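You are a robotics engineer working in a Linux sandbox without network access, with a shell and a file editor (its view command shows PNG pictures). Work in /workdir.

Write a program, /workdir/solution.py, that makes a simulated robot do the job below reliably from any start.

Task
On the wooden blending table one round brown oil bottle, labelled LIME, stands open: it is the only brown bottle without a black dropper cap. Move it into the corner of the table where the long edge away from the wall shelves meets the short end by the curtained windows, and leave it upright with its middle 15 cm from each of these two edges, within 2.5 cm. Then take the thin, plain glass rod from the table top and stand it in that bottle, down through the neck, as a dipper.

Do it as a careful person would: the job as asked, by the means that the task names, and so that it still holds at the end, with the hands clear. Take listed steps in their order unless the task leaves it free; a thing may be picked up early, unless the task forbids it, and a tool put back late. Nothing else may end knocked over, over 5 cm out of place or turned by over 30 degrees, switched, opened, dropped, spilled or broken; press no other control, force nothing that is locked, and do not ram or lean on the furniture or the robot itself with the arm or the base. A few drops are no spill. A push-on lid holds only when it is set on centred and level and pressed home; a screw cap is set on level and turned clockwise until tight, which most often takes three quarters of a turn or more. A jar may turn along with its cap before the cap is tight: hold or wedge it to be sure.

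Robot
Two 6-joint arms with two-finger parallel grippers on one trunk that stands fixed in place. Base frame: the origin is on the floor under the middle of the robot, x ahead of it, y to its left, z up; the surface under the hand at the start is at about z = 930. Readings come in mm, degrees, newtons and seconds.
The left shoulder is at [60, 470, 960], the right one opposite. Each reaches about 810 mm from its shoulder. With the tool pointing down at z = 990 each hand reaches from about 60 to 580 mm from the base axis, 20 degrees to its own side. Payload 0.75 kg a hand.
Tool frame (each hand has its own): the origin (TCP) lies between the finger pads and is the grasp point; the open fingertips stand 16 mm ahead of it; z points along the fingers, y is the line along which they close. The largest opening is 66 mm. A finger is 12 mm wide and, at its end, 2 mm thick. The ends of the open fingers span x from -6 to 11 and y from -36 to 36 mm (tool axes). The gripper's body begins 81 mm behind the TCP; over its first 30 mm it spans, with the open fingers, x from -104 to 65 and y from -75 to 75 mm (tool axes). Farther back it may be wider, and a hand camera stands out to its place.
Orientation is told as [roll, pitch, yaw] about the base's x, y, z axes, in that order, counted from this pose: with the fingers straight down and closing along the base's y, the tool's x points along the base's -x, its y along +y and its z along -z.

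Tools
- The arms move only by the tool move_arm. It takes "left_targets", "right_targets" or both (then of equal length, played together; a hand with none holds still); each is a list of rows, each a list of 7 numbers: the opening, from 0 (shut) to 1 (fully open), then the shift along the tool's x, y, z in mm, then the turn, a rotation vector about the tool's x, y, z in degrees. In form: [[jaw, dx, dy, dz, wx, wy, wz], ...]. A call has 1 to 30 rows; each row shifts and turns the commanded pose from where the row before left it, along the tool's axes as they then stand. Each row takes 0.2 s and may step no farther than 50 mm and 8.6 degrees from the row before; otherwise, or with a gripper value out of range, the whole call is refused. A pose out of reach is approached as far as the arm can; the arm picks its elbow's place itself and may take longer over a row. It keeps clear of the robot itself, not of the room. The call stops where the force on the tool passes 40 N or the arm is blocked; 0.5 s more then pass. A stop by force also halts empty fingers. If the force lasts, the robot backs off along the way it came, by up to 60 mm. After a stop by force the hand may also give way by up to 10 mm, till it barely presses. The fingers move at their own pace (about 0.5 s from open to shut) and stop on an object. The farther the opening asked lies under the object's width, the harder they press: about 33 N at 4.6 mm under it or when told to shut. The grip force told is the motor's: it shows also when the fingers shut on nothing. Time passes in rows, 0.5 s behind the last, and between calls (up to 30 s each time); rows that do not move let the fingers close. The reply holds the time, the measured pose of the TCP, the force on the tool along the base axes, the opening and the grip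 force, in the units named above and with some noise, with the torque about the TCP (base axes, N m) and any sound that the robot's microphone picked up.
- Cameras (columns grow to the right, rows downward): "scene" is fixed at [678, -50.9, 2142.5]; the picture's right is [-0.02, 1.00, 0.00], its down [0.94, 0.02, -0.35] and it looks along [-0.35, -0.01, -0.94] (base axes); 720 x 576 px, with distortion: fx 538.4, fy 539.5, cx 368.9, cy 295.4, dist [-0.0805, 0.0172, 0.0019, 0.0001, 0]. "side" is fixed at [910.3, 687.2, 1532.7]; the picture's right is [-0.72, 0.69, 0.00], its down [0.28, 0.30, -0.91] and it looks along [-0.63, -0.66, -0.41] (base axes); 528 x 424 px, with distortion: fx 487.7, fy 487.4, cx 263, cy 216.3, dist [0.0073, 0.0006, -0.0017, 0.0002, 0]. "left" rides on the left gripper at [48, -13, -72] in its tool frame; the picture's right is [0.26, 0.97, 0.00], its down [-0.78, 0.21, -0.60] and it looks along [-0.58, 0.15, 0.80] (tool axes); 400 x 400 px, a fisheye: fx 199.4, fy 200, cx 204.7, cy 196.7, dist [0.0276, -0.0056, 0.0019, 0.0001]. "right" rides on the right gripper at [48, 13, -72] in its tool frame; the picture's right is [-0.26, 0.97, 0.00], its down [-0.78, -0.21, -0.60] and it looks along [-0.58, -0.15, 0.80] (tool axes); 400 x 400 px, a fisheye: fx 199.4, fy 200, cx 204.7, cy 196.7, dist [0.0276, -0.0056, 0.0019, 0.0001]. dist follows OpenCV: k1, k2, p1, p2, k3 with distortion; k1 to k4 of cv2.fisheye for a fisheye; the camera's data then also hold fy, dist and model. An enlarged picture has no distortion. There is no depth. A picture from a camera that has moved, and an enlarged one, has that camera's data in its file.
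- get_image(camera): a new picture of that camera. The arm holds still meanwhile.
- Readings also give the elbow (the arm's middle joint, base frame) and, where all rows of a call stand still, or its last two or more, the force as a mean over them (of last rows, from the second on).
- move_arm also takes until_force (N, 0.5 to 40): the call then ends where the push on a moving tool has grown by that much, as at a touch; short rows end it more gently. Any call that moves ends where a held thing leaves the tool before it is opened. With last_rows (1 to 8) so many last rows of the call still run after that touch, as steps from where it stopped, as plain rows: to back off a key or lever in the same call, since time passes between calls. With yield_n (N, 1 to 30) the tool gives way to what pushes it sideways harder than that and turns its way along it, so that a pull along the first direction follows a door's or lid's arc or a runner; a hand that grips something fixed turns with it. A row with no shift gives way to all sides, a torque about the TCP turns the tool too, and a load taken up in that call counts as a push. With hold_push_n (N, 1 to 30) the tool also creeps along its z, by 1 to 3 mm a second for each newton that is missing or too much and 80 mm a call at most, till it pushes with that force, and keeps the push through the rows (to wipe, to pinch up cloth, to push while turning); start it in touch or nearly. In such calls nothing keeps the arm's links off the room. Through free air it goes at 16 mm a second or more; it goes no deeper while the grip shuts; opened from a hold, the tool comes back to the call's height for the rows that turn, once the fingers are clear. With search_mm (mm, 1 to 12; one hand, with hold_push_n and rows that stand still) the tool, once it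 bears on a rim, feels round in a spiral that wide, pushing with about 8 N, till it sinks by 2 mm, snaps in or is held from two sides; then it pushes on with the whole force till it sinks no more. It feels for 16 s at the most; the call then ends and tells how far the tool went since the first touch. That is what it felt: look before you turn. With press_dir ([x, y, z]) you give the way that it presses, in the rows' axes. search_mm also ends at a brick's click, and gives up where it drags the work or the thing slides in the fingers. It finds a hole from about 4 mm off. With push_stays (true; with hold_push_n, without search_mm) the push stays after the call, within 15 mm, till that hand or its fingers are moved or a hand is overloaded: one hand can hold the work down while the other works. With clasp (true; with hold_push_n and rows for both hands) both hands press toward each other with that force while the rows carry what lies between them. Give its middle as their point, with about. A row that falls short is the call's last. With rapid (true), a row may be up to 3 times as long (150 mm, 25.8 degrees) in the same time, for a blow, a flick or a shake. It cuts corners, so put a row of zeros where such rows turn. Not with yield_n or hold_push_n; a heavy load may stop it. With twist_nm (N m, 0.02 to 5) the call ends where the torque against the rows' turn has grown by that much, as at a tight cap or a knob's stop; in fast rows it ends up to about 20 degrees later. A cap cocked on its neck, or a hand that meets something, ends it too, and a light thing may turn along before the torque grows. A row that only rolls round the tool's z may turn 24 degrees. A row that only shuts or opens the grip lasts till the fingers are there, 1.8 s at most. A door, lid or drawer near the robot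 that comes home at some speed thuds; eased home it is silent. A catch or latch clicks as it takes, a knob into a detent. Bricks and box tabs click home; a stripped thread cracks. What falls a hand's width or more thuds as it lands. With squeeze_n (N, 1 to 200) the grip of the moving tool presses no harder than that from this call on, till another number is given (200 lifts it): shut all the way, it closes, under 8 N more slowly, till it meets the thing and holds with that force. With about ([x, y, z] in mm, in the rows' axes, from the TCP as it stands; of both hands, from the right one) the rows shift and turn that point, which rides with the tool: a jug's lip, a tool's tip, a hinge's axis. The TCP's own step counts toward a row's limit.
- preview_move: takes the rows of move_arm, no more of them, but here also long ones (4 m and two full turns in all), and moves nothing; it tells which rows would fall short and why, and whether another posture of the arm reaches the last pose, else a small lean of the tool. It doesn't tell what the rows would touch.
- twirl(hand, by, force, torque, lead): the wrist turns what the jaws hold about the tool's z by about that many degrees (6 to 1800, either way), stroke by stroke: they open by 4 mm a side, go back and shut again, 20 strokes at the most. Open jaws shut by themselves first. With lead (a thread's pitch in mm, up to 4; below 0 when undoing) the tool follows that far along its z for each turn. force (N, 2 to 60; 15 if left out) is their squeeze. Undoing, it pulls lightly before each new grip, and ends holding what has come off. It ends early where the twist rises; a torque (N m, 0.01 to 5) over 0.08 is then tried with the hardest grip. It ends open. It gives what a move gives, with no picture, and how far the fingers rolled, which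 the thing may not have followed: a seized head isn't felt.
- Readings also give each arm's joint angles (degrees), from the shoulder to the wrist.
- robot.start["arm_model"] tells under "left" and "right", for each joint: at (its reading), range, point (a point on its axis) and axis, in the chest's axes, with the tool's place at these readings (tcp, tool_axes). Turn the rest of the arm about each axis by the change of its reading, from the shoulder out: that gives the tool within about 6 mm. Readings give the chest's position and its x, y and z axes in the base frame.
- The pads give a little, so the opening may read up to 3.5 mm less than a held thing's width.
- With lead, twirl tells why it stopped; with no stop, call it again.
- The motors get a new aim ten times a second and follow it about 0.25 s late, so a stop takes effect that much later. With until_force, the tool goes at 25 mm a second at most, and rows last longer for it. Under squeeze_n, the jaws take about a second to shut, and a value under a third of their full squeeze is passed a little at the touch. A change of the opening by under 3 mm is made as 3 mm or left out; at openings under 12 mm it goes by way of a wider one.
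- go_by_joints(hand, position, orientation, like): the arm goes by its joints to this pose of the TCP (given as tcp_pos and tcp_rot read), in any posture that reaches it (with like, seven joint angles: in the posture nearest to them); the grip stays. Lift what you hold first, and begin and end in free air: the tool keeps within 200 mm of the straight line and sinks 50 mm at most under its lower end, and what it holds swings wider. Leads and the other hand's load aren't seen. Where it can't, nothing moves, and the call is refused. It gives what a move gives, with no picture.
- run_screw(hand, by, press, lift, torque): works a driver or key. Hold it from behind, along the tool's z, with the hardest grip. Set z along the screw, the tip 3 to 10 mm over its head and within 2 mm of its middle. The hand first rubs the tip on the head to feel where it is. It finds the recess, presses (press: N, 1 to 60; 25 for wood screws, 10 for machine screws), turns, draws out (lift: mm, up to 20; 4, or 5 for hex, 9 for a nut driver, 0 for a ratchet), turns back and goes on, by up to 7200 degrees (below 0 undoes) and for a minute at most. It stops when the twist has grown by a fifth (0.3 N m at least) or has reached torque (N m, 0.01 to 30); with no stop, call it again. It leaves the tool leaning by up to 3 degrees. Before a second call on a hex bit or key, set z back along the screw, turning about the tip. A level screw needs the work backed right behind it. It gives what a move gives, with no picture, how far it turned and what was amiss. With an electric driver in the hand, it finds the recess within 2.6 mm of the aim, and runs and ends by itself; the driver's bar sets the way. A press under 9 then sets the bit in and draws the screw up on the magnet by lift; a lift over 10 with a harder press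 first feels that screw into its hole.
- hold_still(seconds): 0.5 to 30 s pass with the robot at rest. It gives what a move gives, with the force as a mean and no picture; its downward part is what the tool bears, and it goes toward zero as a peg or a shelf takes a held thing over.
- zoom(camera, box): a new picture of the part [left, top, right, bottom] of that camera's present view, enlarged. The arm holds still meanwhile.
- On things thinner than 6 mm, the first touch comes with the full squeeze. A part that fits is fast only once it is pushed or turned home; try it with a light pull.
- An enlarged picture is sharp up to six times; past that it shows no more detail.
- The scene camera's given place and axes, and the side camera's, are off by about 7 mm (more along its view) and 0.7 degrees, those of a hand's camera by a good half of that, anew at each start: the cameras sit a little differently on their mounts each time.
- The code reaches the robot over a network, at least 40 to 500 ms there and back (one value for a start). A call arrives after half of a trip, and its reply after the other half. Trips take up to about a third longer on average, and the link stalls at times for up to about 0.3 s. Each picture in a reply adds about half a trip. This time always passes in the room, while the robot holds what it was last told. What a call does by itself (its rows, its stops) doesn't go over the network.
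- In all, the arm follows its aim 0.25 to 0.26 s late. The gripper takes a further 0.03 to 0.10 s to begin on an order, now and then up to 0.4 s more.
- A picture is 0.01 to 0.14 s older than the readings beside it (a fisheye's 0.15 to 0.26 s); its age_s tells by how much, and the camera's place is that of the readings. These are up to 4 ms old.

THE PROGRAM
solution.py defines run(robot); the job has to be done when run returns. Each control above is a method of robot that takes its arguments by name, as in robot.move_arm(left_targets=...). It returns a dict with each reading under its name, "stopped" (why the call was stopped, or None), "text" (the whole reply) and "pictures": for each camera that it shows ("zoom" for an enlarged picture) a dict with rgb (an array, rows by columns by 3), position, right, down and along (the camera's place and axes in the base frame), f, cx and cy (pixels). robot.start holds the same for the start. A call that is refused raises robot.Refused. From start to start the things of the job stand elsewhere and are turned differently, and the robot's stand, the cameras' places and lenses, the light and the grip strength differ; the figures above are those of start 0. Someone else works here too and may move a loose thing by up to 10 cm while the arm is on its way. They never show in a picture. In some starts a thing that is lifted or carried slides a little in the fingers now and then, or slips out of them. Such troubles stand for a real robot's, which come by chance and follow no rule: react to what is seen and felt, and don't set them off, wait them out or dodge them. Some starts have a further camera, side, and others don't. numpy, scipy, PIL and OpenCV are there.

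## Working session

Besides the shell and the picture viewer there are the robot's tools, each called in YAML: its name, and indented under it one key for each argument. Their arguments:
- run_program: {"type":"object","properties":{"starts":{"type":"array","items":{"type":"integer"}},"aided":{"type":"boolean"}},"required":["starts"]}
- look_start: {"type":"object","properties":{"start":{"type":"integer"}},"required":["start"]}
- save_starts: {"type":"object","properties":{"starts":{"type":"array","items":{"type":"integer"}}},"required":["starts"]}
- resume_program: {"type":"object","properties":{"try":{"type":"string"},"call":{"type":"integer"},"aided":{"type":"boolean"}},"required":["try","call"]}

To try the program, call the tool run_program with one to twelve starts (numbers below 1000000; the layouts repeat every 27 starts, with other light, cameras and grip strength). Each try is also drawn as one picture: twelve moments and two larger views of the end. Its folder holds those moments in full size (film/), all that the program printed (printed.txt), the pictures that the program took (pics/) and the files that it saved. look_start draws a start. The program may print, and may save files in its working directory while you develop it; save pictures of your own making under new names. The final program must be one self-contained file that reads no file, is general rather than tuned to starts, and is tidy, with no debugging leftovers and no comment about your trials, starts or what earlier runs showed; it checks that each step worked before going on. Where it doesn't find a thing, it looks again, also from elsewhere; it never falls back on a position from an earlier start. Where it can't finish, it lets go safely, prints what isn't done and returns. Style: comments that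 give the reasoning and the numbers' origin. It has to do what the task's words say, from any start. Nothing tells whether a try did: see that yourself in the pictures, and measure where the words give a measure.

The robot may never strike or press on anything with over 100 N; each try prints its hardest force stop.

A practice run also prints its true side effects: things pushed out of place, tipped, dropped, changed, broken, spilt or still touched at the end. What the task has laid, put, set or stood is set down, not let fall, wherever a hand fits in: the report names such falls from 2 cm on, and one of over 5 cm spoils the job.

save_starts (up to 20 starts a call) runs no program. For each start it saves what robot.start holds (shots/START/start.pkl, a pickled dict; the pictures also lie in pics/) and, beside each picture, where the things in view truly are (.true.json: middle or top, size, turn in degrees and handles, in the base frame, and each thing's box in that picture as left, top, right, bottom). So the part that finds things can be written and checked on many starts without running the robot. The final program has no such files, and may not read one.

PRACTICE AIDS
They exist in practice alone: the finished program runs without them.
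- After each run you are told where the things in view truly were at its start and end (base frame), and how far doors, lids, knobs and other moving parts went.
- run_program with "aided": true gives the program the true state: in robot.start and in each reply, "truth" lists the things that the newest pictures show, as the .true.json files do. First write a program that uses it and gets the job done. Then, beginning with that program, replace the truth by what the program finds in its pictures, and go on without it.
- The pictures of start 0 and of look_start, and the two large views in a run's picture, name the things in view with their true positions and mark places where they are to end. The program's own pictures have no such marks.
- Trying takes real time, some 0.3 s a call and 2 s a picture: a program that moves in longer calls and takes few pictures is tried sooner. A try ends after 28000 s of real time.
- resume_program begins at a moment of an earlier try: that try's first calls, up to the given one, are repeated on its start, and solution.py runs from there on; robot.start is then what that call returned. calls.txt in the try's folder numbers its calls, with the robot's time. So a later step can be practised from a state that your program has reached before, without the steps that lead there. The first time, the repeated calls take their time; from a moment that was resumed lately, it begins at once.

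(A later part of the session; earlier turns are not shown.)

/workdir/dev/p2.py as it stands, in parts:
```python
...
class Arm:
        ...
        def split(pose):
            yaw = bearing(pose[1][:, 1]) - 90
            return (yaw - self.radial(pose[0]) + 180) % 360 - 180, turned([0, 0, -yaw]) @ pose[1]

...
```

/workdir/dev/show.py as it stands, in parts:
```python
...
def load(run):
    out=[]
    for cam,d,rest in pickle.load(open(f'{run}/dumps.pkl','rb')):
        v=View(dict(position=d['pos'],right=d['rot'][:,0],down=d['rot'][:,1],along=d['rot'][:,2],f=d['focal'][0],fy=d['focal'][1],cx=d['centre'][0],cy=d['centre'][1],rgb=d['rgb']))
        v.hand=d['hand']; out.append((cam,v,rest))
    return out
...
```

```bash
cd /workdir && cat dev/p2.py
```

```text
# ---------------------------------------------------------------- the arms

class Trouble(Exception):
    """A step did not work; its message tells what was seen or felt."""


def raised(pose, height):
    return pose[0] + height * UP, pose[1]


def hand_points(opening):
    """Points on a hand's surface in the tool frame. The body's size is given; the fingers
    flare toward it, and the camera and the wrist are rounded up."""
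    fingers = [[x, side * y, TIP_Z - back] for back in (0, 16, 32, 54, 76) for side in (-1, 1)
               for x in (-2 - 0.2 * back, 8 + 0.2 * back) for y in (opening / 2, opening / 2 + 3 + 0.4 * back)]
    body = lattice(np.linspace(-104, 65, 8), np.linspace(-75, 75, 7), [-81, -111])
    camera = lattice([35, 65], [-30, 0, 30], [-68])
    wrist = lattice([-45, 0, 45], [-45, 0, 45], [-150, -200, -240])
    return np.vstack([fingers, body, camera, wrist])


class Arm:
    """One arm. Its poses are true ones, in the grain map's frame; the readings' error, as
    the last look showed it, is taken off on the way to the robot."""

    def __init__(self, robot, name):
        self.robot, self.name = robot, name
        start = robot.start
        model = start["arm_model"][name]
        joints = np.array(model["point"])
        self.shoulder = joints[1] + start["chest position"]
        self.upper, self.fore = norm(joints[3] - joints[1]), norm(joints[5] - joints[3])
        self.wrist_to_tcp = norm(model["tcp"] - joints[5])
        self.shift, self.turn = np.zeros(3), np.eye(3)
        self.jaw = 1.0
        self.way = []       # the poses by which it has come near the bottle
        self.take(start)
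        view = View(start["pictures"][name])
        self.camera_axes = self.reading[1].T @ view.rot
        self.camera_read = (view.pos - self.reading[0]) @ self.reading[1]
        self.camera_place = self.camera_read
        self.calibrated = False

    def take(self, reply):
        angles = reply[self.name + "_tcp_rot"]
        self.reading = (np.array(reply[self.name + "_tcp_pos"]),
                        Rotation.from_euler("xyz", angles, degrees=True).as_matrix() @ DOWN)
        self.width = reply[self.name + "_width"]
        self.force = np.array(reply[self.name + "_ft_force"])
        self.reply = reply  #D

    @property
    def pose(self):
        return self.reading[0] + self.shift, self.turn @ self.reading[1]

    def holds(self, width):
        """Whether the shut fingers stand this far apart; the pads give by up to a good 10 %."""
        return self.jaw == 0 and 0.8 * width - 2 < self.width < width + 2

    def radial(self, point):
        return bearing(point - self.shoulder)

    def elbow_and_wrist(self, pose):
        """Their places as the readings would have them."""
        wrist = pose[0] - self.shift - self.wrist_to_tcp * pose[1][:, 2] @ self.turn
        line = wrist - self.shoulder
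        length = norm(line)
        along = (self.upper ** 2 - self.fore ** 2 + length ** 2) / (2 * length)
        upward = unit(UP - line * line[2] / length ** 2)
        return self.shoulder + along * line / length + np.sqrt(max(self.upper ** 2 - along ** 2, 0)) * upward, wrist

    def slack(self, pose):
        """How far the pose is inside the arm's range, in mm of stretch; a joint's degree counts 2 to 3."""
        elbow, wrist = self.elbow_and_wrist(pose)
        line, forearm = wrist - self.shoulder, unit(wrist - elbow)
        straight = aim(bearing(line), np.degrees(np.arccos(-forearm[2])))
        local = straight.T @ self.turn.T @ pose[1]
        bend = np.degrees(np.arccos(np.clip(local[2, 2], -1, 1)))
        rolls = max(abs(bearing(local[:, 2])), abs(bearing(local[2] * [-1, 1, 1])))
        # The arm's model allows a bend of 126 and rolls of 175 degrees; the readings' error
        # of up to 6 has to fit in. A nearly straight wrist would have to whirl round.
        return min(self.upper + self.fore - 12 - norm(line), norm(line[:2]) - 90,
                   3 * (119 - bend), 2 * (bend - 14), 3 * (166 - rolls))

    def between(self, start, end, step, turn):
        """Poses along a straight line; three at least, as a sudden step overshoots. The tool's yaw
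        changes evenly relative to the arm's own plane, so the wrist never rolls past its stops."""
        def split(pose):
            yaw = bearing(pose[1][:, 1]) - 90
            return (yaw - self.radial(pose[0]) + 180) % 360 - 180, turned([0, 0, -yaw]) @ pose[1]

        (aside, first), (last_aside, last) = split(start), split(end)
        swing = rotvec(first.T @ last)
        # The plane swings fastest where the line passes nearest to the shoulder.
        radials = [self.radial(point) for point in np.linspace(start[0], end[0], 11)]
        angle = np.hypot(norm(swing), abs(last_aside - aside + 10 * np.diff(radials)).max())
        count = int(max(3, np.ceil(norm(end[0] - start[0]) / step), np.ceil(angle / turn)))
        poses = []
        for part in np.arange(1, count + 1) / count:
            position = start[0] + part * (end[0] - start[0])
            yaw = self.radial(position) + aside + part * (last_aside - aside)
            poses.append((position, turned([0, 0, yaw]) @ first @ turned(part * swing)))
        return poses

    def path(self, poses, step, turn):
        return [poses[0]] + [p for a, b in zip(poses, poses[1:]) for p in self.between(a, b, step, turn)]

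    def send(self, rows):
        """Run the rows; returns why the robot stopped early, if it did."""
        for first in range(0, len(rows), 30):
            targets = [[float(value) for value in row] for row in rows[first:first + 30]]
            reply = self.robot.move_arm(**{self.name + "_targets": targets})
            self.take(reply)
            if reply["stopped"]:
                return reply["stopped"]
        return None

    def try_move(self, *poses, step=30.0):
        path = self.path([self.reading] + [(p - self.shift, self.turn.T @ axes) for p, axes in poses], step, 5.5)
        return self.send([[self.jaw, *((b[0] - a[0]) @ a[1]), *rotvec(a[1].T @ b[1])] for a, b in zip(path, path[1:])])

    def move(self, *poses, step=30.0):
        stopped = self.try_move(*poses, step=step)
        if stopped:
            raise Trouble(f"the {self.name} arm stopped: {stopped}")
        position, axes = self.pose
        if norm(position - poses[-1][0]) > 50 or norm(rotvec(axes.T @ poses[-1][1])) > 10:
            raise Trouble(f"the {self.name} arm fell short of its aim")

    def settle(self, pose, level, upright):
        """Move there within these level and upright tolerances. Friction holds each joint back,
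        the shoulder by up to 3 degrees, so every move adds what the readings still lack."""
        for _ in range(8):
            self.move(pose, step=12)
            miss = self.pose[0] - pose[0]
            note("  settle", self.name, np.round(miss, 1), np.round(rotvec(self.pose[1] @ pose[1].T), 1), self.force)
            if norm(miss[:2]) < level and abs(miss[2]) < upright:
                break

    def rise(self, pose):
        """Go up to this pose, or a little past it."""
        for _ in range(8):
            self.move(pose, step=8)
            if self.pose[0][2] > pose[0][2] - 4:
                break

    def carry(self, route):
        """Keep a load low along a route. Where the shoulder reverses, friction lets the hand stray
        by 20 mm, but only upward if it has last risen. So each leg begins with a rise, and its
        short moves take off only what is over 8 mm too high."""
        for start, end in zip(route, route[1:]):
            self.rise(start if start is route[0] else raised(self.pose, 8))
            for pose in self.between(start, end, step=20, turn=8):
                self.move(raised(pose, np.clip(self.pose[0][2] - pose[0][2], 0, 8)))
                note("  carry", np.round(self.pose[0] - pose[0], 1))

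    def lower(self, pose, past=9.0, steer=True, firm=25.0):
        """Go down in short steps, at most this far past the pose; steering, each also takes out
        the level error. True if something bears the tool, which a force over firm shows anywhere."""
        stalled = 0
        while (above := self.pose[0][2] - pose[0][2]) > -past:
            step = np.clip(above, 4, 7)
            stopped = self.try_move(raised(pose, above - step) if steer and above > 2 else raised(self.pose, -step))
            stalled = (stalled + step) * (self.pose[0][2] > pose[0][2] + above - 0.2 * step)
            note("  lower", np.round(self.pose[0] - pose[0], 1), round(stalled), self.force)
            # Friction alone holds the tool for up to 45 mm of the way, and reads as up to 7 N.
            # So within the table's doubt of 7 mm, 10 mm without sinking and 10 N are a touch.
            if stopped or stalled >= 50 or (stalled >= 10 and self.force[2] > (10 if above < 7 else firm)):
                # Take most of the press off, or the hand would spring as it opens.
                self.try_move(raised(self.pose, min(stalled, 12) / 2))
                return True
        return False

    def back_out(self):
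        """Go back the way it came; straight up first, in case it holds the rod in the neck."""
        if self.way:
            position, axes = self.pose
            nearest = np.argmin([norm(p - position) + 3 * norm(rotvec(a.T @ axes)) for p, a in self.way])
            self.move(raised(self.pose, max(0, self.way[nearest][0][2] - position[2])), *self.way[nearest::-1], step=20)
            self.way = []

    def set_opening(self, opening, rows=1):
        jaws = np.linspace(self.jaw, opening / FULL_OPENING, rows + 1)[1:]
        self.jaw = jaws[-1]
        self.send([[jaw, 0, 0, 0, 0, 0, 0] for jaw in jaws])

    def look(self, grain):
        """Take a picture and learn from the grain where the hand truly is. None if it can't be told."""
        self.take(self.robot.hold_still(seconds=0.5))       # a fisheye's picture is up to 0.26 s old
        view = View(self.robot.get_image(camera=self.name)["pictures"][self.name])
        position, axes = self.pose
        view.pos, view.rot = position + axes @ self.camera_place, axes @ self.camera_axes
        view.hand, view.reading = (self.camera_place, self.camera_axes, self.width), self.reading
        if not grain.locate(view, doubt_deg=4, doubt_mm=15):
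            note("  look failed", self.name)
            return None
        self.learn(view)
        return view

    def learn(self, view):
        axes = view.rot @ self.camera_axes.T
        self.turn = axes @ view.reading[1].T
        self.shift = view.pos - axes @ self.camera_place - view.reading[0]
        note("  look", self.name, "at", np.round(self.pose[0]), "shift", np.round(self.shift, 1), "turn", np.round(rotvec(self.turn), 1))

    def calibrate(self, views):
        """Find the camera's true place on the hand from these views."""
        place = camera_place(views, self.camera_read, self.camera_axes)
        note("  camera", self.name, None if place is None else np.round(place - self.camera_read, 1))
        if place is not None:
            self.camera_place, self.calibrated = place, True
            for view in views:
                view.hand = (place, *view.hand[1:])
            self.learn(views[-1])

    def viewpoint(self, target, yaw, slope, distance):
        """The pose from which the camera looks along yaw and down by slope at the target.
        The view is clearest 8 degrees off the tool's z, short of the fingertips."""
        axes = aim(yaw, 90 - slope - 8)
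        sight = np.cos(np.radians(slope)) * heading(yaw) - np.sin(np.radians(slope)) * UP
        return target - distance * sight - axes @ self.camera_place, axes

    def volume(self, pose):
        """Points on the hand and along the forearm."""
        return np.vstack([pose[0] + hand_points(FULL_OPENING) @ pose[1].T,
                          np.linspace(*self.elbow_and_wrist(pose), 8) + self.shift])
```

```bash
cd /workdir && sed -n 1,320p dev/p3.py
```

```text
# ---------------------------------------------------------------- the job

SAFE_Z = TABLE_Z + FLOOR + ROD_LENGTH + 56      # a sagging hand still clears the standing rod
BOTTLE_GRIP = 44.0      # grip height: on the straight wall, just over the centre of mass
CARRY = 16.0            # carried low, a bottle that slips has not far to go
GRIP_AT = 118.0         # from the rod's tip: the fingers end 30 mm over the neck
HOVER = 35.0            # the rod's tip over the rim: twice what the arm may sag while it settles
SIDES = span(60, 10)    # how far the dipping hand may point aside of its arm's plane
PAD = np.array([sum(TIP_X) / 2, 0, TIP_Z])      # the middle of the fingertips' ends
HOLD = PAD - 2 * UP     # where the rod's axis passes when it is pinched off the table


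class Job:
    def __init__(self, robot):
        self.robot = robot
        self.arms = [Arm(robot, "right"), Arm(robot, "left")]
        self.grain = GrainMap()
        self.fixed = {}         # each fixed camera's view at the start, with its place corrected
        self.corner = self.normals = self.goal = self.on_table = None
        self.distance = np.full(GRID.shape[:2], 1e3)
        self.bottle = self.rod = None
        self.surveys = 0
        self.holder = self.rod_place = None     # who took the rod, and the pose that lays it down
        self.watch = None       # kept once the rod has been let go in the bottle

    def other(self, arm):
        return self.arms[arm is self.arms[0]]

    # ------------------------------------------------------------ getting about

    def clearance(self, poses, points):
        """The least room between these tool points and the other things on the table."""
        world = np.concatenate([p + points @ axes.T for p, axes in poses])
        height = world[:, 2] - TABLE_Z
        # Over its shoulder, at 80, a capped bottle is 9 mm slimmer.
        return np.maximum(at_cells(self.distance, world) + 9 * (height > 80), height - CAPPED).min()

    @staticmethod
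    def overhead(arm, pose):
        """A pose over this one at the safe height; the fingers rise if that is needed to reach it."""
        position = np.r_[pose[0][:2], max(pose[0][2], SAFE_Z)]
        for extra in range(0, 61, 10):
            high = position, turned(extra * heading(arm.radial(position) - 90)) @ pose[1]
            if arm.slack(high) > 0:
                break
        return high

    def travel(self, arm, pose):
        """Go over all that stands on the table."""
        arm.move(self.overhead(arm, arm.pose), self.overhead(arm, pose), pose, step=40)

    def park(self, arm):
        """Take a hand out of the way and open it; a rod that it still holds is laid down first."""
        arm.back_out()
        if arm.holds(2 * ROD_RADIUS):
            self.lay_rod(arm)
        rest = arm.shoulder + [170, 0, 200] + arm.shift
        if norm(arm.pose[0] - rest) > 30:
            self.travel(arm, (rest, arm.turn @ DOWN))
        if arm.jaw < 1:
            arm.set_opening(FULL_OPENING)

    def rest(self):
        """Park both hands; the rod's hand last, as the other may be in its way."""
        for arm in sorted(self.arms, key=lambda arm: arm is self.holder):
            self.park(arm)

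    # ------------------------------------------------------------ looking

    def enlarge(self, camera, view, points):
        """An enlarged picture of the part of a standing camera's view that holds the points."""
        pixels, seen = view.project(points)
        size = np.array(view.rgb.shape[1::-1])
        low, high = np.clip(pixels.min(0), 0, size), np.clip(pixels.max(0), 0, size)
        if not seen.any() or min(high - low) < 12:
            return None
        box = [float(value) for value in (*low, *high)]
        close = View(self.robot.zoom(camera=camera, box=box)["pictures"]["zoom"])
        close.pos, close.rot, close.hand = view.pos, view.rot, view.hand
        return close

    def fixed_views(self, *regions):
        views = [self.enlarge(name, view, region) for name, view in self.fixed.items() for region in regions]
        return [view for view in views if view is not None]

    def table_views(self):
        """The table's front in two halves, from the fixed cameras."""
        return self.fixed_views(*(lattice(np.linspace(200, 700, 3), np.linspace(y, y + 550, 3), [TABLE_Z, TABLE_Z + CAPPED])
                                  for y in (-550, -50)))

    def tour(self, arm, poses):
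        """Pictures from these poses, for the map as well."""
        self.park(self.other(arm))
        views = []
        for pose in poses:
            self.travel(arm, pose)
            view = arm.look(self.grain)
            if view is not None:
                self.grain.add(view)
                views.append(view)
        if len(views) > 1 and not arm.calibrated:
            arm.calibrate(views)
        return views

    def survey(self):
        """Look over the table from all cameras; each hand looks ahead, along the table, and down.
        A further survey looks from a little to one side."""
        views = self.table_views()
        stations = {"right": [((300, -400), 35, 30), ((500, -330), 85, 30), ((280, -150), 10, 30), ((350, -200), 0, 5)],
                    "left": [((300, 50), -20, 30), ((480, 130), -75, 30), ((360, 210), 0, 0)]}
        aside = (0, 1, -1)[self.surveys % 3]
        self.surveys += 1
        for arm in self.arms:
            views += self.tour(arm, [(np.array([x, y - 25 * aside, SAFE_Z]) + arm.shift, aim(yaw + 10 * aside, tilt))
                                     for (x, y), yaw, tilt in stations[arm.name]])
        return views

    def look_round(self, point, yaws=(-50, 0, 50)):
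        """Close views of a place from several sides, by the nearer hand."""
        arm = min(self.arms, key=lambda a: norm(a.shoulder - point))
        poses = []
        for yaw in arm.radial(point) + np.array(yaws):
            options = [arm.viewpoint(point + 60 * UP, yaw, slope, distance)
                       for slope, distance in ((50, 230), (40, 260), (30, 330))]
            poses += [pose for pose in options if arm.slack(pose) > 0 and pose[0][2] >= SAFE_Z - 20][:1]
        return self.tour(arm, poses)

    def map_table(self):
        """Map the grain as the scene camera sees it, and place the side camera on that map."""
        pictures = self.robot.start["pictures"]
        self.fixed["scene"] = View(pictures["scene"])
        for view in [self.fixed["scene"], *self.table_views()]:
            self.grain.add(view)
        if "side" in pictures:
            side = View(pictures["side"])
            if self.grain.locate(side, doubt_deg=1.5, doubt_mm=30):
                self.fixed["side"] = side

    def find_goal(self, views):
        found = find_corner(views)
        if found is None:
            raise Trouble("the table's corner was not made out")
        self.corner, self.normals = found
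        self.goal = self.corner + np.linalg.lstsq(self.normals, [INSET, INSET])[0]
        self.on_table = self.inset(GRID) > 5
        note("corner", np.round(self.corner, 1), np.round([bearing(n) for n in self.normals], 1))

    def inset(self, points):
        return ((points - self.corner) @ self.normals.T).min(-1)

    def find_bottle(self, views):
        """Find the open bottle and what stands round it; look closer while it is in doubt."""
        views = list(views)
        within_reach = np.any([norm(GRID - arm.shoulder) < 780 for arm in self.arms], 0)
        for attempt in range(4):
            found = bottle_candidates(views, self.on_table & within_reach)
            note("candidates", [(round(float(s), 2), np.round(p[:2])) for s, p in found])
            (score, foot), (second, _) = found[:2]
            # Capped bottles and the shadows between them score up to about 0.25.
            if score > max(0.4, second + 0.25):
                self.bottle = fit_bottle(views, foot, reach=8)[0]
                self.distance = obstacle_distance(views, self.inset(GRID) > 45, self.bottle)
                return
            if attempt < 3:
                views += self.look_round(found[attempt][1])
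        raise Trouble("no open bottle was seen standing on the table")

    def find_rod(self, views):
        """Find the lying rod; a true one scores 0.3 or more, anything else 0.1 at most."""
        views = list(views)
        for attempt in range(3):
            middle, yaw, score = find_lying_rod(views, self.inset(GRID) > 10)
            note("rod", np.round(middle, 1), yaw, score)
            if score > 0.2:
                self.rod = middle, yaw
                return
            if attempt < 2:
                views += self.look_round(self.rod[0] if self.rod and not attempt else middle)
        raise Trouble("the rod was not seen on the table")

    def check_place(self, arm):
        view = arm.look(self.grain)
        if view is None:
            raise Trouble(f"the {arm.name} hand's camera did not make out the table")
        return view

    # ------------------------------------------------------------ the bottle

    @staticmethod
    def bottle_grip(foot, yaw, tilt, distance=0.0):
        """The pose that holds the bottle, or one this far back on the way to it."""
        axes = aim(yaw, tilt)
        return foot + BOTTLE_GRIP * UP - PAD[0] * axes[:, 0] - distance * aim(yaw, tilt / 2)[:, 2], axes

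    def best_bottle_grip(self, arm, foot, tilt):
        """(merit, yaw) of the grip with the most room round the hand and in the arm."""
        options = []
        for offset in span(75, 15):
            yaw = arm.radial(foot) + offset
            grip, hover = (self.bottle_grip(foot, yaw, tilt, distance) for distance in (0, 120))
            path = arm.path([self.overhead(arm, hover), hover, grip], step=20, turn=15)
            slack = min(map(arm.slack, path))
            if slack > 0:
                room = self.clearance(path, hand_points(FULL_OPENING))
                options.append((min(room, 25) - 0.25 * max(0, 30 - slack) - 0.03 * abs(offset), yaw))
        return max(options, default=(-np.inf, None))

    def best_route(self, arm, start, end):
        """The poses of a low way between two grips: straight, or out of the crowd first."""
        rim = [[*(23 * heading(yaw))[:2], z] for yaw in range(0, 360, 30) for z in (-BOTTLE_GRIP, 10)]
        points = np.vstack([hand_points(46), (rim + PAD[0] * start[1][:, 0]) @ start[1]])
        start, end = raised(start, CARRY), raised(end, CARRY)
        routes = [[start, end]] + [[start, (start[0] + length * heading(yaw), start[1]), end]
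                                   for length in (60, 130) for yaw in range(0, 360, 20)]
        options = []
        for route in routes:
            path = arm.path(route, step=12, turn=7)
            if min(map(arm.slack, path[::3])) > 0 and self.inset(route[1][0]) > 60:
                length = sum(norm(b[0] - a[0]) for a, b in zip(route, route[1:]))
                # The start itself may be tight; what counts is the room gained on leaving it.
                room = self.clearance(path[2:], points)
                options.append((min(room, 35) - 0.03 * length, room, route))
        _, room, route = max(options, key=lambda option: option[0], default=(0, -np.inf, None))
        note("route", round(room, 1), route and [np.round(p[0]) for p in route])
        if room < 0:
            # Hemmed in: over the others, then.
            route = [raised(pose, CAPPED + 10) for pose in (start, end)] + [end]
        return route

    def plan_carry(self, destination):
        """(merit, arm, tilt, yaw at the bottle, yaw at the destination), the best there is."""
        plans = []
        for arm in self.arms:
            # Past 55 degrees the hand's camera comes too near the table.
            for tilt in (5, 15, 25, 35, 45, 55):
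                pick, pick_yaw = self.best_bottle_grip(arm, self.bottle, tilt)
                place, place_yaw = self.best_bottle_grip(arm, destination, tilt)
                plans.append((min(pick, place) - 0.04 * abs(tilt - 25), arm, tilt, pick_yaw, place_yaw))
        return max(plans, key=lambda plan: plan[0])

    def free_spots(self):
        """Roomy places on the table, those best reached by both arms first."""
        cells = GRID[::10, ::10][((self.distance > 110) & (self.inset(GRID) > 95))[::10, ::10]]
        return cells[np.argsort(np.max([norm(cells - arm.shoulder) for arm in self.arms], 0))]

    def rod_distance(self, point):
        middle, yaw = self.rod
        along = np.clip((point - middle) @ heading(yaw), -ROD_LENGTH / 2, ROD_LENGTH / 2)
        return norm((point - middle - along * heading(yaw))[:2])

    def move_bottle(self):
        """Carry the bottle to the goal, or to where the other arm can take it on."""
        destination, plan = self.goal, self.plan_carry(self.goal)
        if plan[0] < 10:
            spots = [spot for spot in self.free_spots() if norm(spot - self.bottle) > 60 and self.rod_distance(spot) > 70]
            relay = self.plan_carry(spots[0]) if spots else plan
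            if relay[0] > plan[0] + 3:
                destination, plan = spots[0], relay
        merit, arm, tilt, pick_yaw, place_yaw = plan
        note("carry", arm.name, "merit", round(merit, 1), "tilt", tilt, pick_yaw, place_yaw, np.round(self.bottle, 1), "to", np.round(destination, 1))
        if merit < -3:
            raise Trouble("no hand has room to take the bottle")
        self.park(self.other(arm))
        self.reach_for_bottle(arm, pick_yaw, tilt)
        grip = arm.pose
        place = self.bottle_grip(destination, place_yaw, tilt)
        place[0][2] = grip[0][2]
        route = self.best_route(arm, grip, place)
        try:
            arm.set_opening(0, rows=6)
            note("gripped", arm.width, np.round(arm.pose[0] - grip[0], 1))
            if not arm.holds(46):
                raise Trouble(f"the fingers closed to {arm.width} mm, not on the bottle")
            arm.carry(route)
            arm.look(self.grain)
            if norm((arm.pose[0] - place[0])[:2]) > 4:
                arm.move((np.r_[place[0][:2], arm.pose[0][2]], place[1]))
        finally:
            if arm.holds(46):
                arm.lower(place, steer=False)
            note("placed", np.round(arm.pose[0] - place[0], 1), arm.width)
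            arm.set_opening(FULL_OPENING)
            position, axes = arm.pose
            arm.try_move((position - 120 * unit(axes[:, 2] - UP), axes), step=15)
        self.bottle = self.see_bottle(arm, destination, reach=24)

    def see_bottle(self, arm, foot, reach):
        seen, contrast = fit_bottle([self.check_place(arm)], foot, reach)
        note("bottle seen", np.round(seen, 1), np.round(seen - foot, 1), contrast)
        if contrast < 0.28:     # it is 0.4 with other bottles behind it, 0.7 before bare wood
            raise Trouble("the bottle does not stand where it was expected")
        return seen

    def reach_for_bottle(self, arm, yaw, tilt):
        """Come down on the bottle in stages, finding it anew at each: it may have been moved."""
        self.travel(arm, self.bottle_grip(self.bottle, yaw, tilt, 120))
        self.bottle = self.see_bottle(arm, self.bottle, reach=24)
        arm.move(self.bottle_grip(self.bottle, yaw, tilt, 70), step=12)
        self.bottle = self.see_bottle(arm, self.bottle, reach=12)
        arm.settle(self.bottle_grip(self.bottle, yaw, tilt, 45), level=3, upright=12)
        arm.move(self.bottle_grip(self.bottle, yaw, tilt, 12), step=10)
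        arm.settle(self.bottle_grip(self.bottle, yaw, tilt), level=3, upright=8)

    # ------------------------------------------------------------ taking the rod

    @staticmethod
    def rod_grip(middle, yaw, tilt):
        """The pose with the fingertips on the table, beside the rod's end that lies toward yaw."""
        axes = aim(yaw, tilt)
        spot = np.r_[middle[:2], TABLE_Z] + (GRIP_AT - ROD_LENGTH / 2) * heading(yaw)
        lowest = (TIP_X[1] - PAD[0]) * np.sin(np.radians(tilt))
        return spot + lowest * UP - axes @ PAD, axes

    def dipping_poses(self, arm, tilt, side):
        """Poses that hold a rod, taken at this tilt, upright: well over the bottle, and in it.
        The fingers point this far to the side of the arm's plane."""
        axes = aim(arm.radial(self.bottle) + side, 90 + tilt)
        return [(self.bottle + (height + GRIP_AT) * UP - axes @ HOLD, axes) for height in (MOUTH + HOVER, FLOOR)]
```

```bash
cd /workdir && sed -n 320,620p dev/p3.py; cat dev/dbg.py; cat brief.py; cat last.sh
```

```text
        return [(self.bottle + (height + GRIP_AT) * UP - axes @ HOLD, axes) for height in (MOUTH + HOVER, FLOOR)]

    def merit(self, arm, poses):
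        """Room in the arm and round the hand, whose body also has to clear the table and the
        open bottle; more than 25 mm is of no further use."""
        points = hand_points(30)
        body = np.concatenate([p + points[points[:, 2] < -60] @ axes.T for p, axes in poses]) - self.bottle
        room = np.minimum(body[:, 2], np.maximum(norm(body[:, :2]) - 23, body[:, 2] - MOUTH)).min()
        return min(*map(arm.slack, poses), self.clearance(poses, points), room, 25)

    def grip_merit(self, arm, tilt, middle, yaw):
        grip = self.rod_grip(middle, yaw, tilt)
        return self.merit(arm, [grip, raised(grip, 50)])

    def dip_merits(self):
        """For each arm and tilt, the merit of dipping from the best side. Leaning the fingers gives reach."""
        return {(arm, tilt): max(self.merit(arm, self.dipping_poses(arm, tilt, side)) for side in SIDES)
                for arm in self.arms for tilt in (5, 10, 15, 20)}

    def plan_rod(self, dips, middle, yaw):
        """(merit, arm, tilt, yaw) of the best grip that takes a rod lying thus and dips it.
        By preference the white handle ends on top."""
        plans = [(min(self.grip_merit(arm, tilt, middle, yaw + flip), dip) - 0.2 * abs(tilt - 10) - 10 * (flip > 0),
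                  arm, tilt, yaw + flip) for (arm, tilt), dip in dips.items() for flip in (0, 180)]
        return max(plans, key=lambda plan: plan[0])

    def plan_pass(self, dips):
        """(merit, arm, tilt, yaw, middle, new yaw) of the best way to lay the rod within better reach."""
        middle, yaw = self.rod
        takes = [(self.grip_merit(arm, tilt, middle, yaw + flip) - 0.1 * tilt, arm, tilt, flip)
                 for arm in self.arms for tilt in (5, 15, 25, 35, 45) for flip in (0, 180)]
        plans = [(-np.inf,)]
        for spot in [spot for spot in self.free_spots() if norm(spot - self.bottle) > 160][:24:2]:
            # It is laid across the table's edge rather than along it, so it can't roll off.
            for lie in span(45, 15):
                after = {flip: self.plan_rod(dips, spot, lie + flip)[0] for flip in (0, 180)}
                plans += [(min(take, self.grip_merit(arm, tilt, spot, lie), after[flip]), arm, tilt, yaw + flip, spot, lie)
                          for take, arm, tilt, flip in takes if min(take, after[flip]) > -3]
        return max(plans, key=lambda plan: plan[0])

    def plan_dip(self, arm, tilt):
        """(merit, side, watch): the side that suits the arm and leaves the other hand views
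        of the neck that lie far apart; 70 degrees are enough."""
        plans = []
        for side in SIDES:
            poses = self.dipping_poses(arm, tilt, side)
            watch = Watch(self, arm, poses)
            merit, spread = self.merit(arm, poses), np.ptp(list(watch.stations) or [0])
            plans.append((merit + 0.3 * min(spread, 70) * (merit > 0) - 0.02 * abs(side), side, watch))
        return max(plans, key=lambda plan: plan[0])

    def pass_rod(self, arm, tilt, yaw, spot, lie):
        note("pass rod", arm.name, yaw, tilt, spot, lie)
        self.take_rod(arm, yaw, tilt)
        self.rod_place = self.rod_grip(spot, lie, tilt)
        self.lay_rod(arm)
        self.rod = spot + ROD_RADIUS * UP, lie + self.rod[1] - yaw

    def take_rod(self, arm, yaw, tilt):
        """Pinch the rod off the table, finding it anew on the way down."""
        self.park(self.other(arm))
        arm.set_opening(FULL_OPENING)
        middle = self.rod[0]
        self.travel(arm, raised(self.rod_grip(middle - 25 * heading(yaw), yaw, tilt), 90))
        middle, yaw = self.see_rod(arm, middle, yaw)
        arm.move(raised(self.rod_grip(middle, yaw, tilt), 35), step=12)
        # From this near the rod's ends are out of sight; only its place across counts.
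        across = heading(yaw + 90)
        middle = middle + across * ((self.see_rod(arm, middle, yaw)[0] - middle) @ across)
        grip = self.rod_grip(middle, yaw, tilt)
        arm.set_opening(26)
        arm.settle(raised(grip, 22), level=2, upright=12)
        arm.lower(grip)
        self.holder, self.rod_place = arm, grip
        arm.set_opening(0)
        note("gripped", arm.width, np.round(arm.pose[0] - grip[0], 1), arm.reply[arm.name + "_grip_force"])
        arm.rise(raised(grip, 20))
        if not arm.holds(2 * ROD_RADIUS):
            raise Trouble(f"the fingers closed to {arm.width} mm, not on the rod")

    def see_rod(self, arm, middle, yaw):
        seen, seen_yaw, score = fit_lying_rod([self.check_place(arm)], middle, yaw, reach=14, swing=5)
        note("rod seen", np.round(seen - middle, 1), seen_yaw, score)
        if score < 0.12:
            raise Trouble("the rod does not lie where it was seen")
        return seen, yaw + (seen_yaw - yaw + 90) % 180 - 90

    def lay_rod(self, arm):
        self.travel(arm, raised(self.rod_place, 50))
        arm.look(self.grain)
        arm.lower(self.rod_place)
        arm.set_opening(26)
        arm.move(raised(arm.pose, 60), step=10)

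    # ------------------------------------------------------------ dipping it

    def stand_rod(self):
        """Take the rod, turn it upright and stand it in the bottle."""
        dips = self.dip_merits()
        merit, arm, tilt, yaw = self.plan_rod(dips, *self.rod)
        if merit < 3:       # no one arm reaches both it and the bottle with ease
            gain, *plan = self.plan_pass(dips)
            if gain > max(merit, -5) + 3:
                self.pass_rod(*plan)
                merit, arm, tilt, yaw = self.plan_rod(dips, *self.rod)
        if merit < -5:
            raise Trouble("no arm reaches both the rod and the bottle")
        _, side, watch = self.plan_dip(arm, tilt)
        note("rod plan", merit, arm.name, yaw, tilt, side, np.round(list(watch.stations)))
        self.take_rod(arm, yaw, tilt)
        grip = self.rod_place
        axis = heading(bearing(grip[1][:, 2])) @ grip[1]
        over, _ = self.dipping_poses(arm, tilt, side)
        # The hand turns level where the hanging rod clears all bottles. Bent 30 degrees
        # aside, the wrist goes round its straight position, which it cannot cross.
        radial = arm.radial(grip[0])
        turning = np.r_[arm.shoulder[:2], TABLE_Z + CAPPED + GRIP_AT + 30] + 500 * heading(radial)
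        arm.way = [self.overhead(arm, grip),
                   *((turning, arm.turn @ aim(radial + np.copysign(30, side), tilt)) for tilt in (45, 95)),
                   (over[0] + 30 * UP - 70 * heading(arm.radial(self.bottle)), over[1]), over]
        arm.move(*arm.way, step=25)
        note("upright", arm.width, arm.reply[arm.name + "_joint angles"])
        self.feed_rod(arm, watch, (HOLD - GRIP_AT * axis, axis))
        arm.set_opening(50)
        self.watch = watch
        position, axes = arm.pose
        arm.way[-1] = position - 70 * heading(bearing(axes[:, 2])), axes
        arm.move(arm.way[-1], step=12)

    def feed_rod(self, arm, watch, rod):
        """Bring the rod, given as its tip and axis in the tool frame, down to the bottle's floor."""
        def pose_for(height):
            axes = arm.pose[1]
            axes = turned(np.degrees(np.cross(axes @ rod[1], UP))) @ axes
            return self.bottle + height * UP - axes @ rod[0], axes

        def off_centre():
            position, axes = arm.pose
            return miss_at(self.bottle + MOUTH * UP, position + axes @ rod[0], axes @ rod[1])

        def descend(height):
            """True if the rod met something on the way."""
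            note("  descend to", height)
            return arm.lower(pose_for(height), past=-2, firm=14)

        rod = watch.measure(rod, doubt=14)
        for _ in range(4):
            arm.settle(pose_for(MOUTH + HOVER - 5), level=2, upright=14)
            rod = watch.measure(rod, doubt=5)
            if not descend(MOUTH + 10):
                rod = watch.measure(rod, doubt=3)
                # The neck leaves 4.5 mm all round; keep 2 for the errors still to come.
                if off_centre() < 2.5:
                    break
        else:
            raise Trouble("the rod's tip could not be brought over the neck")
        for height in (MOUTH - 20, MOUTH - 55):
            if descend(height):
                raise Trouble("the rod met the bottle on its way down")
            rod = watch.measure(rod, doubt=2.5)
            if off_centre() > 5.5:
                raise Trouble("the rod has missed the neck")
        descend(FLOOR)

    # ------------------------------------------------------------ all of it

    def is_at_goal(self):
        """Of the 25 mm allowed, the other half is for the errors of the corner and the pictures."""
        return self.bottle is not None and norm(self.bottle - self.goal) < 12

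    def work(self):
        """Look at everything afresh, and do what is still to be done."""
        if not self.fixed:
            self.map_table()
        views = self.survey()
        if not all(arm.calibrated for arm in self.arms):
            raise Trouble("a hand's camera did not make out the fingertips")
        if self.goal is None:
            self.find_goal(views)
        self.find_bottle(views)
        self.find_rod(views)
        self.watch = None
        for _ in range(3):
            if not self.is_at_goal():
                self.move_bottle()
        if not self.is_at_goal():
            raise Trouble("the bottle is not in the corner")
        self.stand_rod()

    def is_done(self):
        """Clear the hands away; then look whether the rod stands in the bottle, if it may."""
        self.rest()
        done = self.watch is not None and self.watch.rod_stands()
        self.rest()
        return done


class Watch:
    """The cameras' watch on the rod that one hand holds over the bottle. The free hand looks
    from stations round the bottle, known by the yaw of their view."""

    def __init__(self, job, holder, poses):
        self.job, self.holder, self.arm = job, holder, job.other(holder)
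        self.mouth = job.bottle + MOUTH * UP
        self.station = self.view = None
        self.stations = {}
        taken = np.vstack([holder.volume(pose) for pose in poses])
        for yaw in self.arm.radial(job.bottle) + span(60, 10):
            facing = 50 < (yaw - bearing(poses[0][1][:, 2])) % 360 < 310
            for slope, distance in ((38, 270), (35, 310), (28, 380), (24, 440)):
                pose = self.arm.viewpoint(self.mouth + 25 * UP, yaw, slope, distance)
                points = self.arm.volume(pose)
                # The curtains hang about 250 mm past the table's end.
                along, inward = ((points - job.corner) @ job.normals.T).T
                if (facing and self.arm.slack(pose) > 0 and norm(points[:, None] - taken).min() > 60
                        and (inward[along > 50] > -190).all()):
                    self.stations[yaw] = pose
                    break

    def poses_between(self, first, last):
        yaws = sorted(yaw for yaw in self.stations if min(first, last) <= yaw <= max(first, last))
        return [self.stations[yaw] for yaw in (yaws if first <= last else yaws[::-1])]

    def go(self, yaw):
        """Go round the bottle from station to station, which keeps clear of the other hand, and look."""
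        entry = min(self.stations, key=lambda a: abs(a - self.arm.radial(self.mouth)))
        if not self.arm.way:
            self.job.travel(self.arm, self.stations[entry])
            self.station = entry
        self.arm.way = self.poses_between(entry, yaw)
        self.arm.move(*self.poses_between(self.station, yaw))
        self.station, self.view = yaw, self.arm.look(self.job.grain)

    def sight(self, camera, view, tip, axis, reach, free):
        """One camera's sight of the rod, corrected by where that picture has the bottle's neck."""
        close = view and self.job.enlarge(camera, view, self.mouth + lattice([-35, 35], [-35, 35], [-30, 110]))
        offset = close and fit_neck(close, self.job.bottle)
        if offset is None:
            note("  sight", camera, "no neck None")
            return []
        close.pos = close.pos - offset
        found = sight_rod(close, tip, axis, reach, self.mouth, free)
        note("  sight", camera, None if found is None else (round(float(found[3]), 2), found[2] is not None))
        dump(camera, close, tip, axis, reach, self.mouth, found, free)
        return [(close.pos, found)] if found else []

    def locate(self, tip, axis, doubt, free):
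        """The rod's tip and axis, if it is seen from two sides at least; else None. The free hand
        looks from where it is, then across the direction that is known least, till that is good to 1 mm."""
        sights, unused = [], set(self.stations)
        for name, view in self.job.fixed.items():
            if unit(view.pos - self.mouth)[2] < 0.9:        # from overhead a rod is too short
                sights += self.sight(name, view, tip, axis, 2 * doubt, free)
        for looks in range(5):
            seen_tip, seen_axis, spread, worst = triangulate_rod(sights, tip, axis, doubt, self.mouth)
            variances, directions = np.linalg.eigh(spread)
            note("  rod", np.round(seen_tip - self.job.bottle, 1), np.round(seen_axis, 3), "was", np.round(tip - self.job.bottle, 1), "sd", np.round(np.sqrt(np.diag(spread)), 2), "worst", round(worst, 1))
            if variances[1] < 1 or looks == 4 or not unused:
                break
            if not (self.arm.way and self.station in unused):
                self.go(min(unused, key=lambda yaw: abs(heading(yaw)[:2] @ directions[:, 1])))
            unused.remove(self.station)
            sights += self.sight(self.arm.name, self.view, tip, axis, 2 * doubt, free)
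        return (seen_tip, seen_axis) if len(sights) > 1 and variances[1] < 1.8 ** 2 else None

    def measure(self, rod, doubt):
        """The held rod's tip and axis in the tool frame, as the cameras show them."""
        position, axes = self.holder.pose
        found = self.locate(position + axes @ rod[0], axes @ rod[1], doubt, free=GRIP_AT - 12)
        if found is None:
            raise Trouble("the rod and the bottle's neck were not seen from two sides")
        return (found[0] - position) @ axes, found[1] @ axes

    def rod_stands(self):
        """Whether the rod rises out of the neck, in which it may lean by up to 15 degrees."""
        found = self.locate(self.job.bottle + FLOOR * UP, UP, doubt=12, free=ROD_LENGTH - 22)
        note("STANDING", found and round(miss_at(self.mouth, *found), 1))
        return found is not None and miss_at(self.mouth, *found) < 8


def run(robot):
    job = Job(robot)
    for _ in range(8):
        try:
            if not job.is_done():
                job.work()
                if not job.is_done():
                    raise Trouble("the rod is not seen standing in the bottle")
            return
        except Exception as trouble:    # whatever it was, the next round starts with clear hands
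            note("TROUBLE", trouble, "" if isinstance(trouble, Trouble) else traceback.format_exc())
            print("Trouble:", trouble)
    with suppress(Trouble, robot.Refused):
        job.rest()
    print("Not done: standing the rod in the bottle" + ("." if job.is_at_goal() else ", and moving the bottle into the corner."))


import pickle, time, traceback, re
NOSIDE=True
_log=open('log.txt','w'); _dumps=[]; _t=[0,0]; _calls=[]
np.set_printoptions(suppress=True,precision=2,linewidth=200,legacy='1.25')
def note(*what): print(f'{_t[0]:6.1f} #{_t[1]}',*what,file=_log,flush=True)
def dump(camera,view,*rest): _dumps.append((camera,dict(vars(view),rgb=view.rgb.astype(np.uint8),wood=None,table=None,glass=None),rest))
class _Spy:
    def __init__(s,r): s._r=r; s.start=r.start; s.Refused=r.Refused
    def __getattr__(s,k):
        f=getattr(s._r,k)
        def g(**kw):
            r=f(**kw); _t[0]=r.get('t',_t[0]); _t[1]+=1
            _calls.append((k,kw,{a:b for a,b in r.items() if a!='pictures'}))
            if r.get('stopped'): note('   !! stopped',r['stopped'])
            if k in('move_arm','hold_still'):
                odd=[l for l in r.get('text','').splitlines() if l.strip() and not re.match(r'(t|left_.*?|right_.*?|chest .*?|.* joints allow .*?):',l)]
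                if odd: note('   >>',' | '.join(odd)[:400])
            return r
        return g
_run=run
def run(robot):
    t=time.time()
    if NOSIDE: robot.start['pictures'].pop('side',None)
    try: _run(_Spy(robot))
    except Exception: note(traceback.format_exc()); print('CRASH',traceback.format_exc()[-200:])
    note('real',round(time.time()-t)); pickle.dump(_dumps,open('dumps.pkl','wb')); pickle.dump(_calls,open('calls.pkl','wb'))
import sys,glob,re
pre=sys.argv[1] if len(sys.argv)>1 else sorted(glob.glob('runs/*'))[-1].split('/')[1][:3]
def vec(l,key): return [float(x) for x in re.search(key+r' \[(.*?)\]',l)[1].split()]
for d in sorted(glob.glob(f'runs/{pre}_*'),key=lambda d:int(d.split('start')[1])):
    try: L=open(d+'/log.txt').read().splitlines()
    except: print(d,'no log'); continue
    print('==',d[5:],' '.join(L[-1].split()),'side' if any('sight side' in l for l in L) else 'NOSIDE')
    for l in L:
        if re.search(r'TROUBLE|!!|>>|failed|pass rod|Error|camera .* None',l): print('  ',re.sub(r'(\.\d)\d+',r'\1',l.strip())[:170])
    w=[float(l.split('worst')[1]) for l in L if 'worst' in l]
    cz=[vec(l,'  carry')[2] for l in L if '  carry [' in l]
    lat=[];on=False
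    for l in L:
        if 'descend to' in l: on=float(l.split()[-1])<100
        elif 'rod plan' in l or 'TROUBLE' in l: on=False
        elif on and 'lower' in l: v=vec(l,'lower'); lat.append(round((v[0]**2+v[1]**2)**.5,1)); last=l
    tips=[round(vec(a,'  rod')[2]-vec(a,'was')[2]) for a,b in zip(L,L[1:]) if '  rod [' in a and not re.search('sight|neck|look',b)]
    print('   ',' '.join(l.split()[3][0]+l.split()[5] for l in L if re.search(r'#\d+ carry',l)),'cz',(min(cz),max(cz)) if cz else None,'worst',max(w,default=None),'none',sum('sight' in l and 'None' in l for l in L),'/',sum(' sight ' in l for l in L),'lat',max(lat,default=None),'dz',tips,'end',' '.join(last.split('lower')[1].split()) if lat else None,[l.split()[-1] for l in L if 'STANDING' in l])
#!/bin/sh
# last.sh START PATTERN : log of the newest run of that start from PATTERN on
sed -n "/$2/,\$p" $(ls -d runs/*_start$1 | tail -1)/log.txt | cut -c1-${3:-200}
```

```bash
cd /workdir && for s in 13 19; do echo == $s; grep -E "carry|gripped|placed|route" $(ls -d runs/015*_start$s)/log.txt | cut -c1-150 | head -24; done; ./last.sh 13 "descend to 73" 160 | head -30
```

```text
== 13
  99.6 #41 carry left merit 23.3 tilt 45 -39.008576804272295 -13.823273280093225 [452.4 -70.4 930. ] to [388.  155.1 930. ]
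 131.7 #52 route 74.2 [array([456., -73., 991.]), array([390., 155., 991.])]
 134.3 #53 gripped 41.5 [ 0.4 -0.3  0.1]
 138.9 #56   carry [  0.   -3.6 -15.2]
 140.5 #57   carry [-1.7 -0.3  1.4]
 142.0 #58   carry [-0.3 -0.8  2.4]
 143.6 #59   carry [1.  2.1 4. ]
 145.1 #60   carry [2.6 0.2 4.9]
 146.6 #61   carry [-1.5 -0.2  5. ]
 148.2 #62   carry [-0.5 -0.8  7.3]
 149.8 #63   carry [ 0.9 -0.3  6.7]
 151.4 #64   carry [-0.2  0.   7.6]
 152.9 #65   carry [-1.7 -0.2  8.2]
 154.5 #66   carry [ 1.  -1.7  9.2]
 156.0 #67   carry [-0.7  1.2  8.4]
 173.8 #79 placed [0.5 2.7 0.7] 41.5
 213.4 #101 gripped 0.0 [-0.5  3.   3. ] 24.7
 341.0 #158 gripped 4.6 [ 0.8 -4.5  2.7] 31.1
== 19
  49.0 #28 carry left merit 23.3 tilt 45 -84.38024097554533 -14.138200237285695 [442.8 -64.4 930. ] to [391.8 147.9 930. ]
  70.1 #37 route 48.8 [array([444., -69., 992.]), array([394., 147., 992.])]
  72.4 #38 gripped 41.8 [ 0.4 -1.3 -0.5]
  77.1 #42   carry [  2.4  -2.2 -12.4]
  78.3 #43   carry [2.1 2.2 1.4]
  79.5 #44   carry [0.5 0.3 1.4]
  80.9 #45   carry [-0.9  0.5  3.5]
  82.0 #46   carry [ 0.9 -0.5  3.4]
  83.2 #47   carry [-0.4 -0.3  4.5]
  84.4 #48   carry [ 0.6 -0.8  6.7]
  85.6 #49   carry [-0.4  0.2  6.5]
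  86.8 #50   carry [ 0.2 -0.7  7.5]
  88.0 #51   carry [-0.4 -0.1  8.7]
  89.1 #52   carry [0.4 0.1 8.2]
  90.3 #53   carry [-0.8  0.2  9.1]
 107.1 #68 placed [ 1.1  0.2 -2.3] 41.6
 138.9 #91 gripped 4.4 [-1.   3.1  2.7] 33.4
 409.7 #190   descend to 73.0
 413.0 #191   lower [-3.5  1.7 21.3] 0 [1.8 4.  7.7]
 414.5 #192   lower [-1.  0. 14.] 0 [2.1 3.6 6.4]
 416.0 #193   lower [0.2 0.4 7. ] 0 [0.8 4.3 6.7]
 417.6 #194   lower [ 0.5 -0.3  0.4] 0 [1.  3.6 6.5]
 417.6 #194   rod [ 0.5 -0.1 73.4] [ 0. -0.  1.] was [ 0.5 -0.1 73.4] sd [2.55 2.55] worst 0.0
 417.6 #195    neck [-0.4  0.1  0. ] 1.13
 417.6 #195   sight left (0.88, False)
 417.6 #195   rod [ 1.3 -0.3 73.4] [ 0.01 -0.    1.  ] was [ 0.5 -0.1 73.4] sd [0.77 2.48] worst 0.1
 427.8 #199   look left at [ 141.  225. 1234.] shift [-3.2  1.1 12.6] turn [-0.2 -2.3 -0.4]
 427.8 #200    neck [0.2 0.8 0. ] 0.91
 427.8 #200   sight left (0.95, False)
 427.8 #200   rod [ 1.2 -0.7 73.4] [0.01 0.01 1.  ] was [ 0.5 -0.1 73.4] sd [0.5 0.5] worst 0.1
 427.8 #200   descend to 38.0
 431.2 #201   lower [ 2.8 -1.4 27.9] 0 [1.7 3.1 6.4]
 432.8 #202   lower [ 0.3  0.  20.2] 0 [1.6 3.3 5.9]
 434.3 #203   lower [-0.4 -0.5 12.3] 0 [2.7 4.4 5.3]
 435.8 #204   lower [ 0.4 -0.2  4.5] 0 [ 0.2 -1.4  3.9]
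 437.4 #205   lower [-0.1  0.5  1.1] 0 [2.4 4.3 6. ]
 437.4 #205   rod [-0.2  1.1 39.2] [ 0. -0.  1.] was [-0.2  1.1 39.2] sd [2.84 2.84] worst 0.0
 437.4 #206    neck [ 0.   2.  -0.7] 0.91
 437.4 #206   sight left (0.96, False)
 437.4 #206   rod [-0.2  1.1 39.2] [ 0.   -0.01  1.  ] was [-0.2  1.1 39.2] sd [2.77 0.77] worst 0.1
 447.8 #210   look left at [ 438.  287. 1177.] shift [ 2.7 10.3 -2.4] turn [ 2.  -1.9  0. ]
 447.8 #211    neck [-0.1 -0.5  0.6] 1.13
 447.8 #211   sight left (0.9, False)
 447.8 #211   rod [-0.2  1.1 39.2] [-0.   -0.01  1.  ] was [-0.2  1.1 39.2] sd [0.47 0.47] worst 0.1
 447.8 #211   descend to 4.0
 451.1 #212   lower [-1.1  1.1 28.9] 0 [1.8 4.7 5.4]
 452.6 #213   lower [-0.9 -0.  22.1] 0 [2.1 4.9 5.7]
```

```bash
cd /workdir && cat > dev/t18.py <<'E'
import pickle,glob,re,numpy as np,sys
from scipy.spatial.transform import Rotation as R
np.set_printoptions(suppress=True,precision=1,linewidth=200)
DOWN=np.diag([-1.,1,-1])
rows=[]
for d in sorted(glob.glob('runs/01[45]_*')):
    C=pickle.load(open(d+'/calls.pkl','rb')); L=open(d+'/log.txt').read().splitlines()
    for a,b in zip(L,L[1:]):
        if 'descend to' in a and 'lower' in b:
            n=int(re.search(r'#(\d+)',b)[1]); h=float(a.split()[-1])
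            k,kw,r=C[n-1]
            name=list(kw)[0].split('_')[0]
            prev=[c[2] for c in C[:n-1] if name+'_tcp_pos' in c[2]][-1]
            A=R.from_euler('xyz',prev[name+'_tcp_rot'],degrees=True).as_matrix()@DOWN
            B=R.from_euler('xyz',r[name+'_tcp_rot'],degrees=True).as_matrix()@DOWN
            t=np.array(kw[name+'_targets']).sum(0)
            v=[float(x) for x in re.search(r'lower \[(.*?)\]',b)[1].split()]
            rows.append((np.hypot(v[0],v[1]),d[5:],h,A@t[1:4],A@t[4:],np.array(r[name+'_tcp_pos'])-prev[name+'_tcp_pos'],R.from_matrix(B@A.T).as_rotvec(degrees=True)))
for r in sorted(rows,key=lambda r:-r[0])[:22]: print(round(r[0],1),*r[1:])
print(len(rows), np.percentile([r[0] for r in rows],[50,75,90]))
E
python3 dev/t18.py
```

```text
3.9 015_start13 73.0 [ 1.  -0.2 -7. ] [ 0.8 -0.1 -0. ] [-1.2  0.9 -2.3] [ 1.  -0.4  0.5]
3.3 015_start15 103.0 [ 1.1  0.1 -7. ] [ 0.3 -0.1 -0. ] [ 0.9 -1.7  1.2] [ 0.8 -0.  -0.3]
3.1 015_start13 38.0 [-2.6  0.  -7. ] [ 0.3 -0.7 -0. ] [-0.2 -1.5 -3.5] [ 0.3 -0.6 -0.4]
2.9 014_start11 103.0 [ 1.3  1.2 -7. ] [ 0.4  0.1 -0. ] [ 0.1 -1.4  0. ] [ 0.8 -0.2 -0.1]
2.7 014_start17 103.0 [-1.8 -0.6 -7. ] [ 0.6 -0.5 -0. ] [ 0.4 -2.1  2.2] [ 1.2 -0.8 -0.3]
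2.7 015_start9 103.0 [ 0.3 -1.8 -7. ] [-0.6  1.3 -0.1] [-1.2  0.4 -3.3] [-0.2  0.6 -0.3]
2.6 014_start10 103.0 [ 0.8 -2.5 -7. ] [-0.4 -0.6  0. ] [-1.5 -1.3 -4.6] [ 0.1 -0.4 -0.1]
2.5 015_start12 38.0 [-1.5 -0.7 -7. ] [ 0.4 -0.2 -0. ] [-0.5 -1.7 -1.8] [1.  0.  0.1]
2.5 015_start14 103.0 [ 1.7 -3.8 -7. ] [1.7 0.3 0. ] [-0.3 -2.  -9.3] [1.3 0.7 0.4]
2.5 015_start19 73.0 [-0.8  0.8 -7. ] [ 0.1 -0.1  0. ] [ 1.1 -0.8 -4.5] [ 0.4 -0.1 -0.5]
2.3 015_start18 103.0 [ 0.7 -1.  -7. ] [ 0.9 -0.7  0.1] [-1.4 -0.3 -4.5] [ 1.2 -0.6  0.3]
2.1 015_start9 4.0 [-1.5 -0.9 -7. ] [ 0.2 -0.3  0. ] [ 0.2  0.4 -6.5] [ 0.3 -0.2  0.2]
2.0 014_start5 38.0 [-1.  -0.2 -7. ] [0.5 0.  0. ] [ 0.8 -1.  -5.5] [ 0.6  0.3 -0.1]
1.9 014_start7 73.0 [-1.9  0.1 -7. ] [ 0.  -1.4  0.1] [-0.1 -0.6 -7.1] [ 0.  -1.5 -0.2]
1.9 014_start2 103.0 [-0.2  0.  -7. ] [ 0.6 -0.3 -0. ] [-1.8 -1.  -1.2] [ 0.7 -0.7  0.2]
1.8 015_start20 103.0 [-1.3 -0.6 -7. ] [ 0.6 -0.9 -0. ] [-0.2 -1.2 -2.8] [ 0.9 -1.2 -0.2]
1.8 014_start11 38.0 [ 0.7 -0.2 -7. ] [-0.   0.2  0. ] [ 2.4 -0.4 -7.7] [ 0.2  0.5 -0.2]
1.6 015_start19 103.0 [ 0.8 -2.9 -7. ] [ 0.2 -0.1  0. ] [ 0.9 -1.3 -3.2] [ 0.6 -0.2  0. ]
1.6 014_start11 4.0 [ 1.4 -0.  -7. ] [-0.1  0.1  0. ] [ 0.1  0.9 -8. ] [-0.2  0.1 -0. ]
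1.6 015_start14 73.0 [ 0.1 -0.2 -7. ] [ 0.2  0.3 -0. ] [ 1.5 -0.7 -7.9] [0.3 0.4 0.2]
1.6 014_start7 4.0 [-0.   0.5 -7. ] [ 0.3  0.6 -0. ] [ 1.2 -0.5 -6.9] [-0.   0.6 -0.3]
1.6 015_start13 4.0 [ 0.4 -0.3 -7. ] [-0.4  0.1  0. ] [-0.4  0.7 -2.2] [ 0.2 -0.2  0.2]
74 [1.1 1.6 2.5]
```

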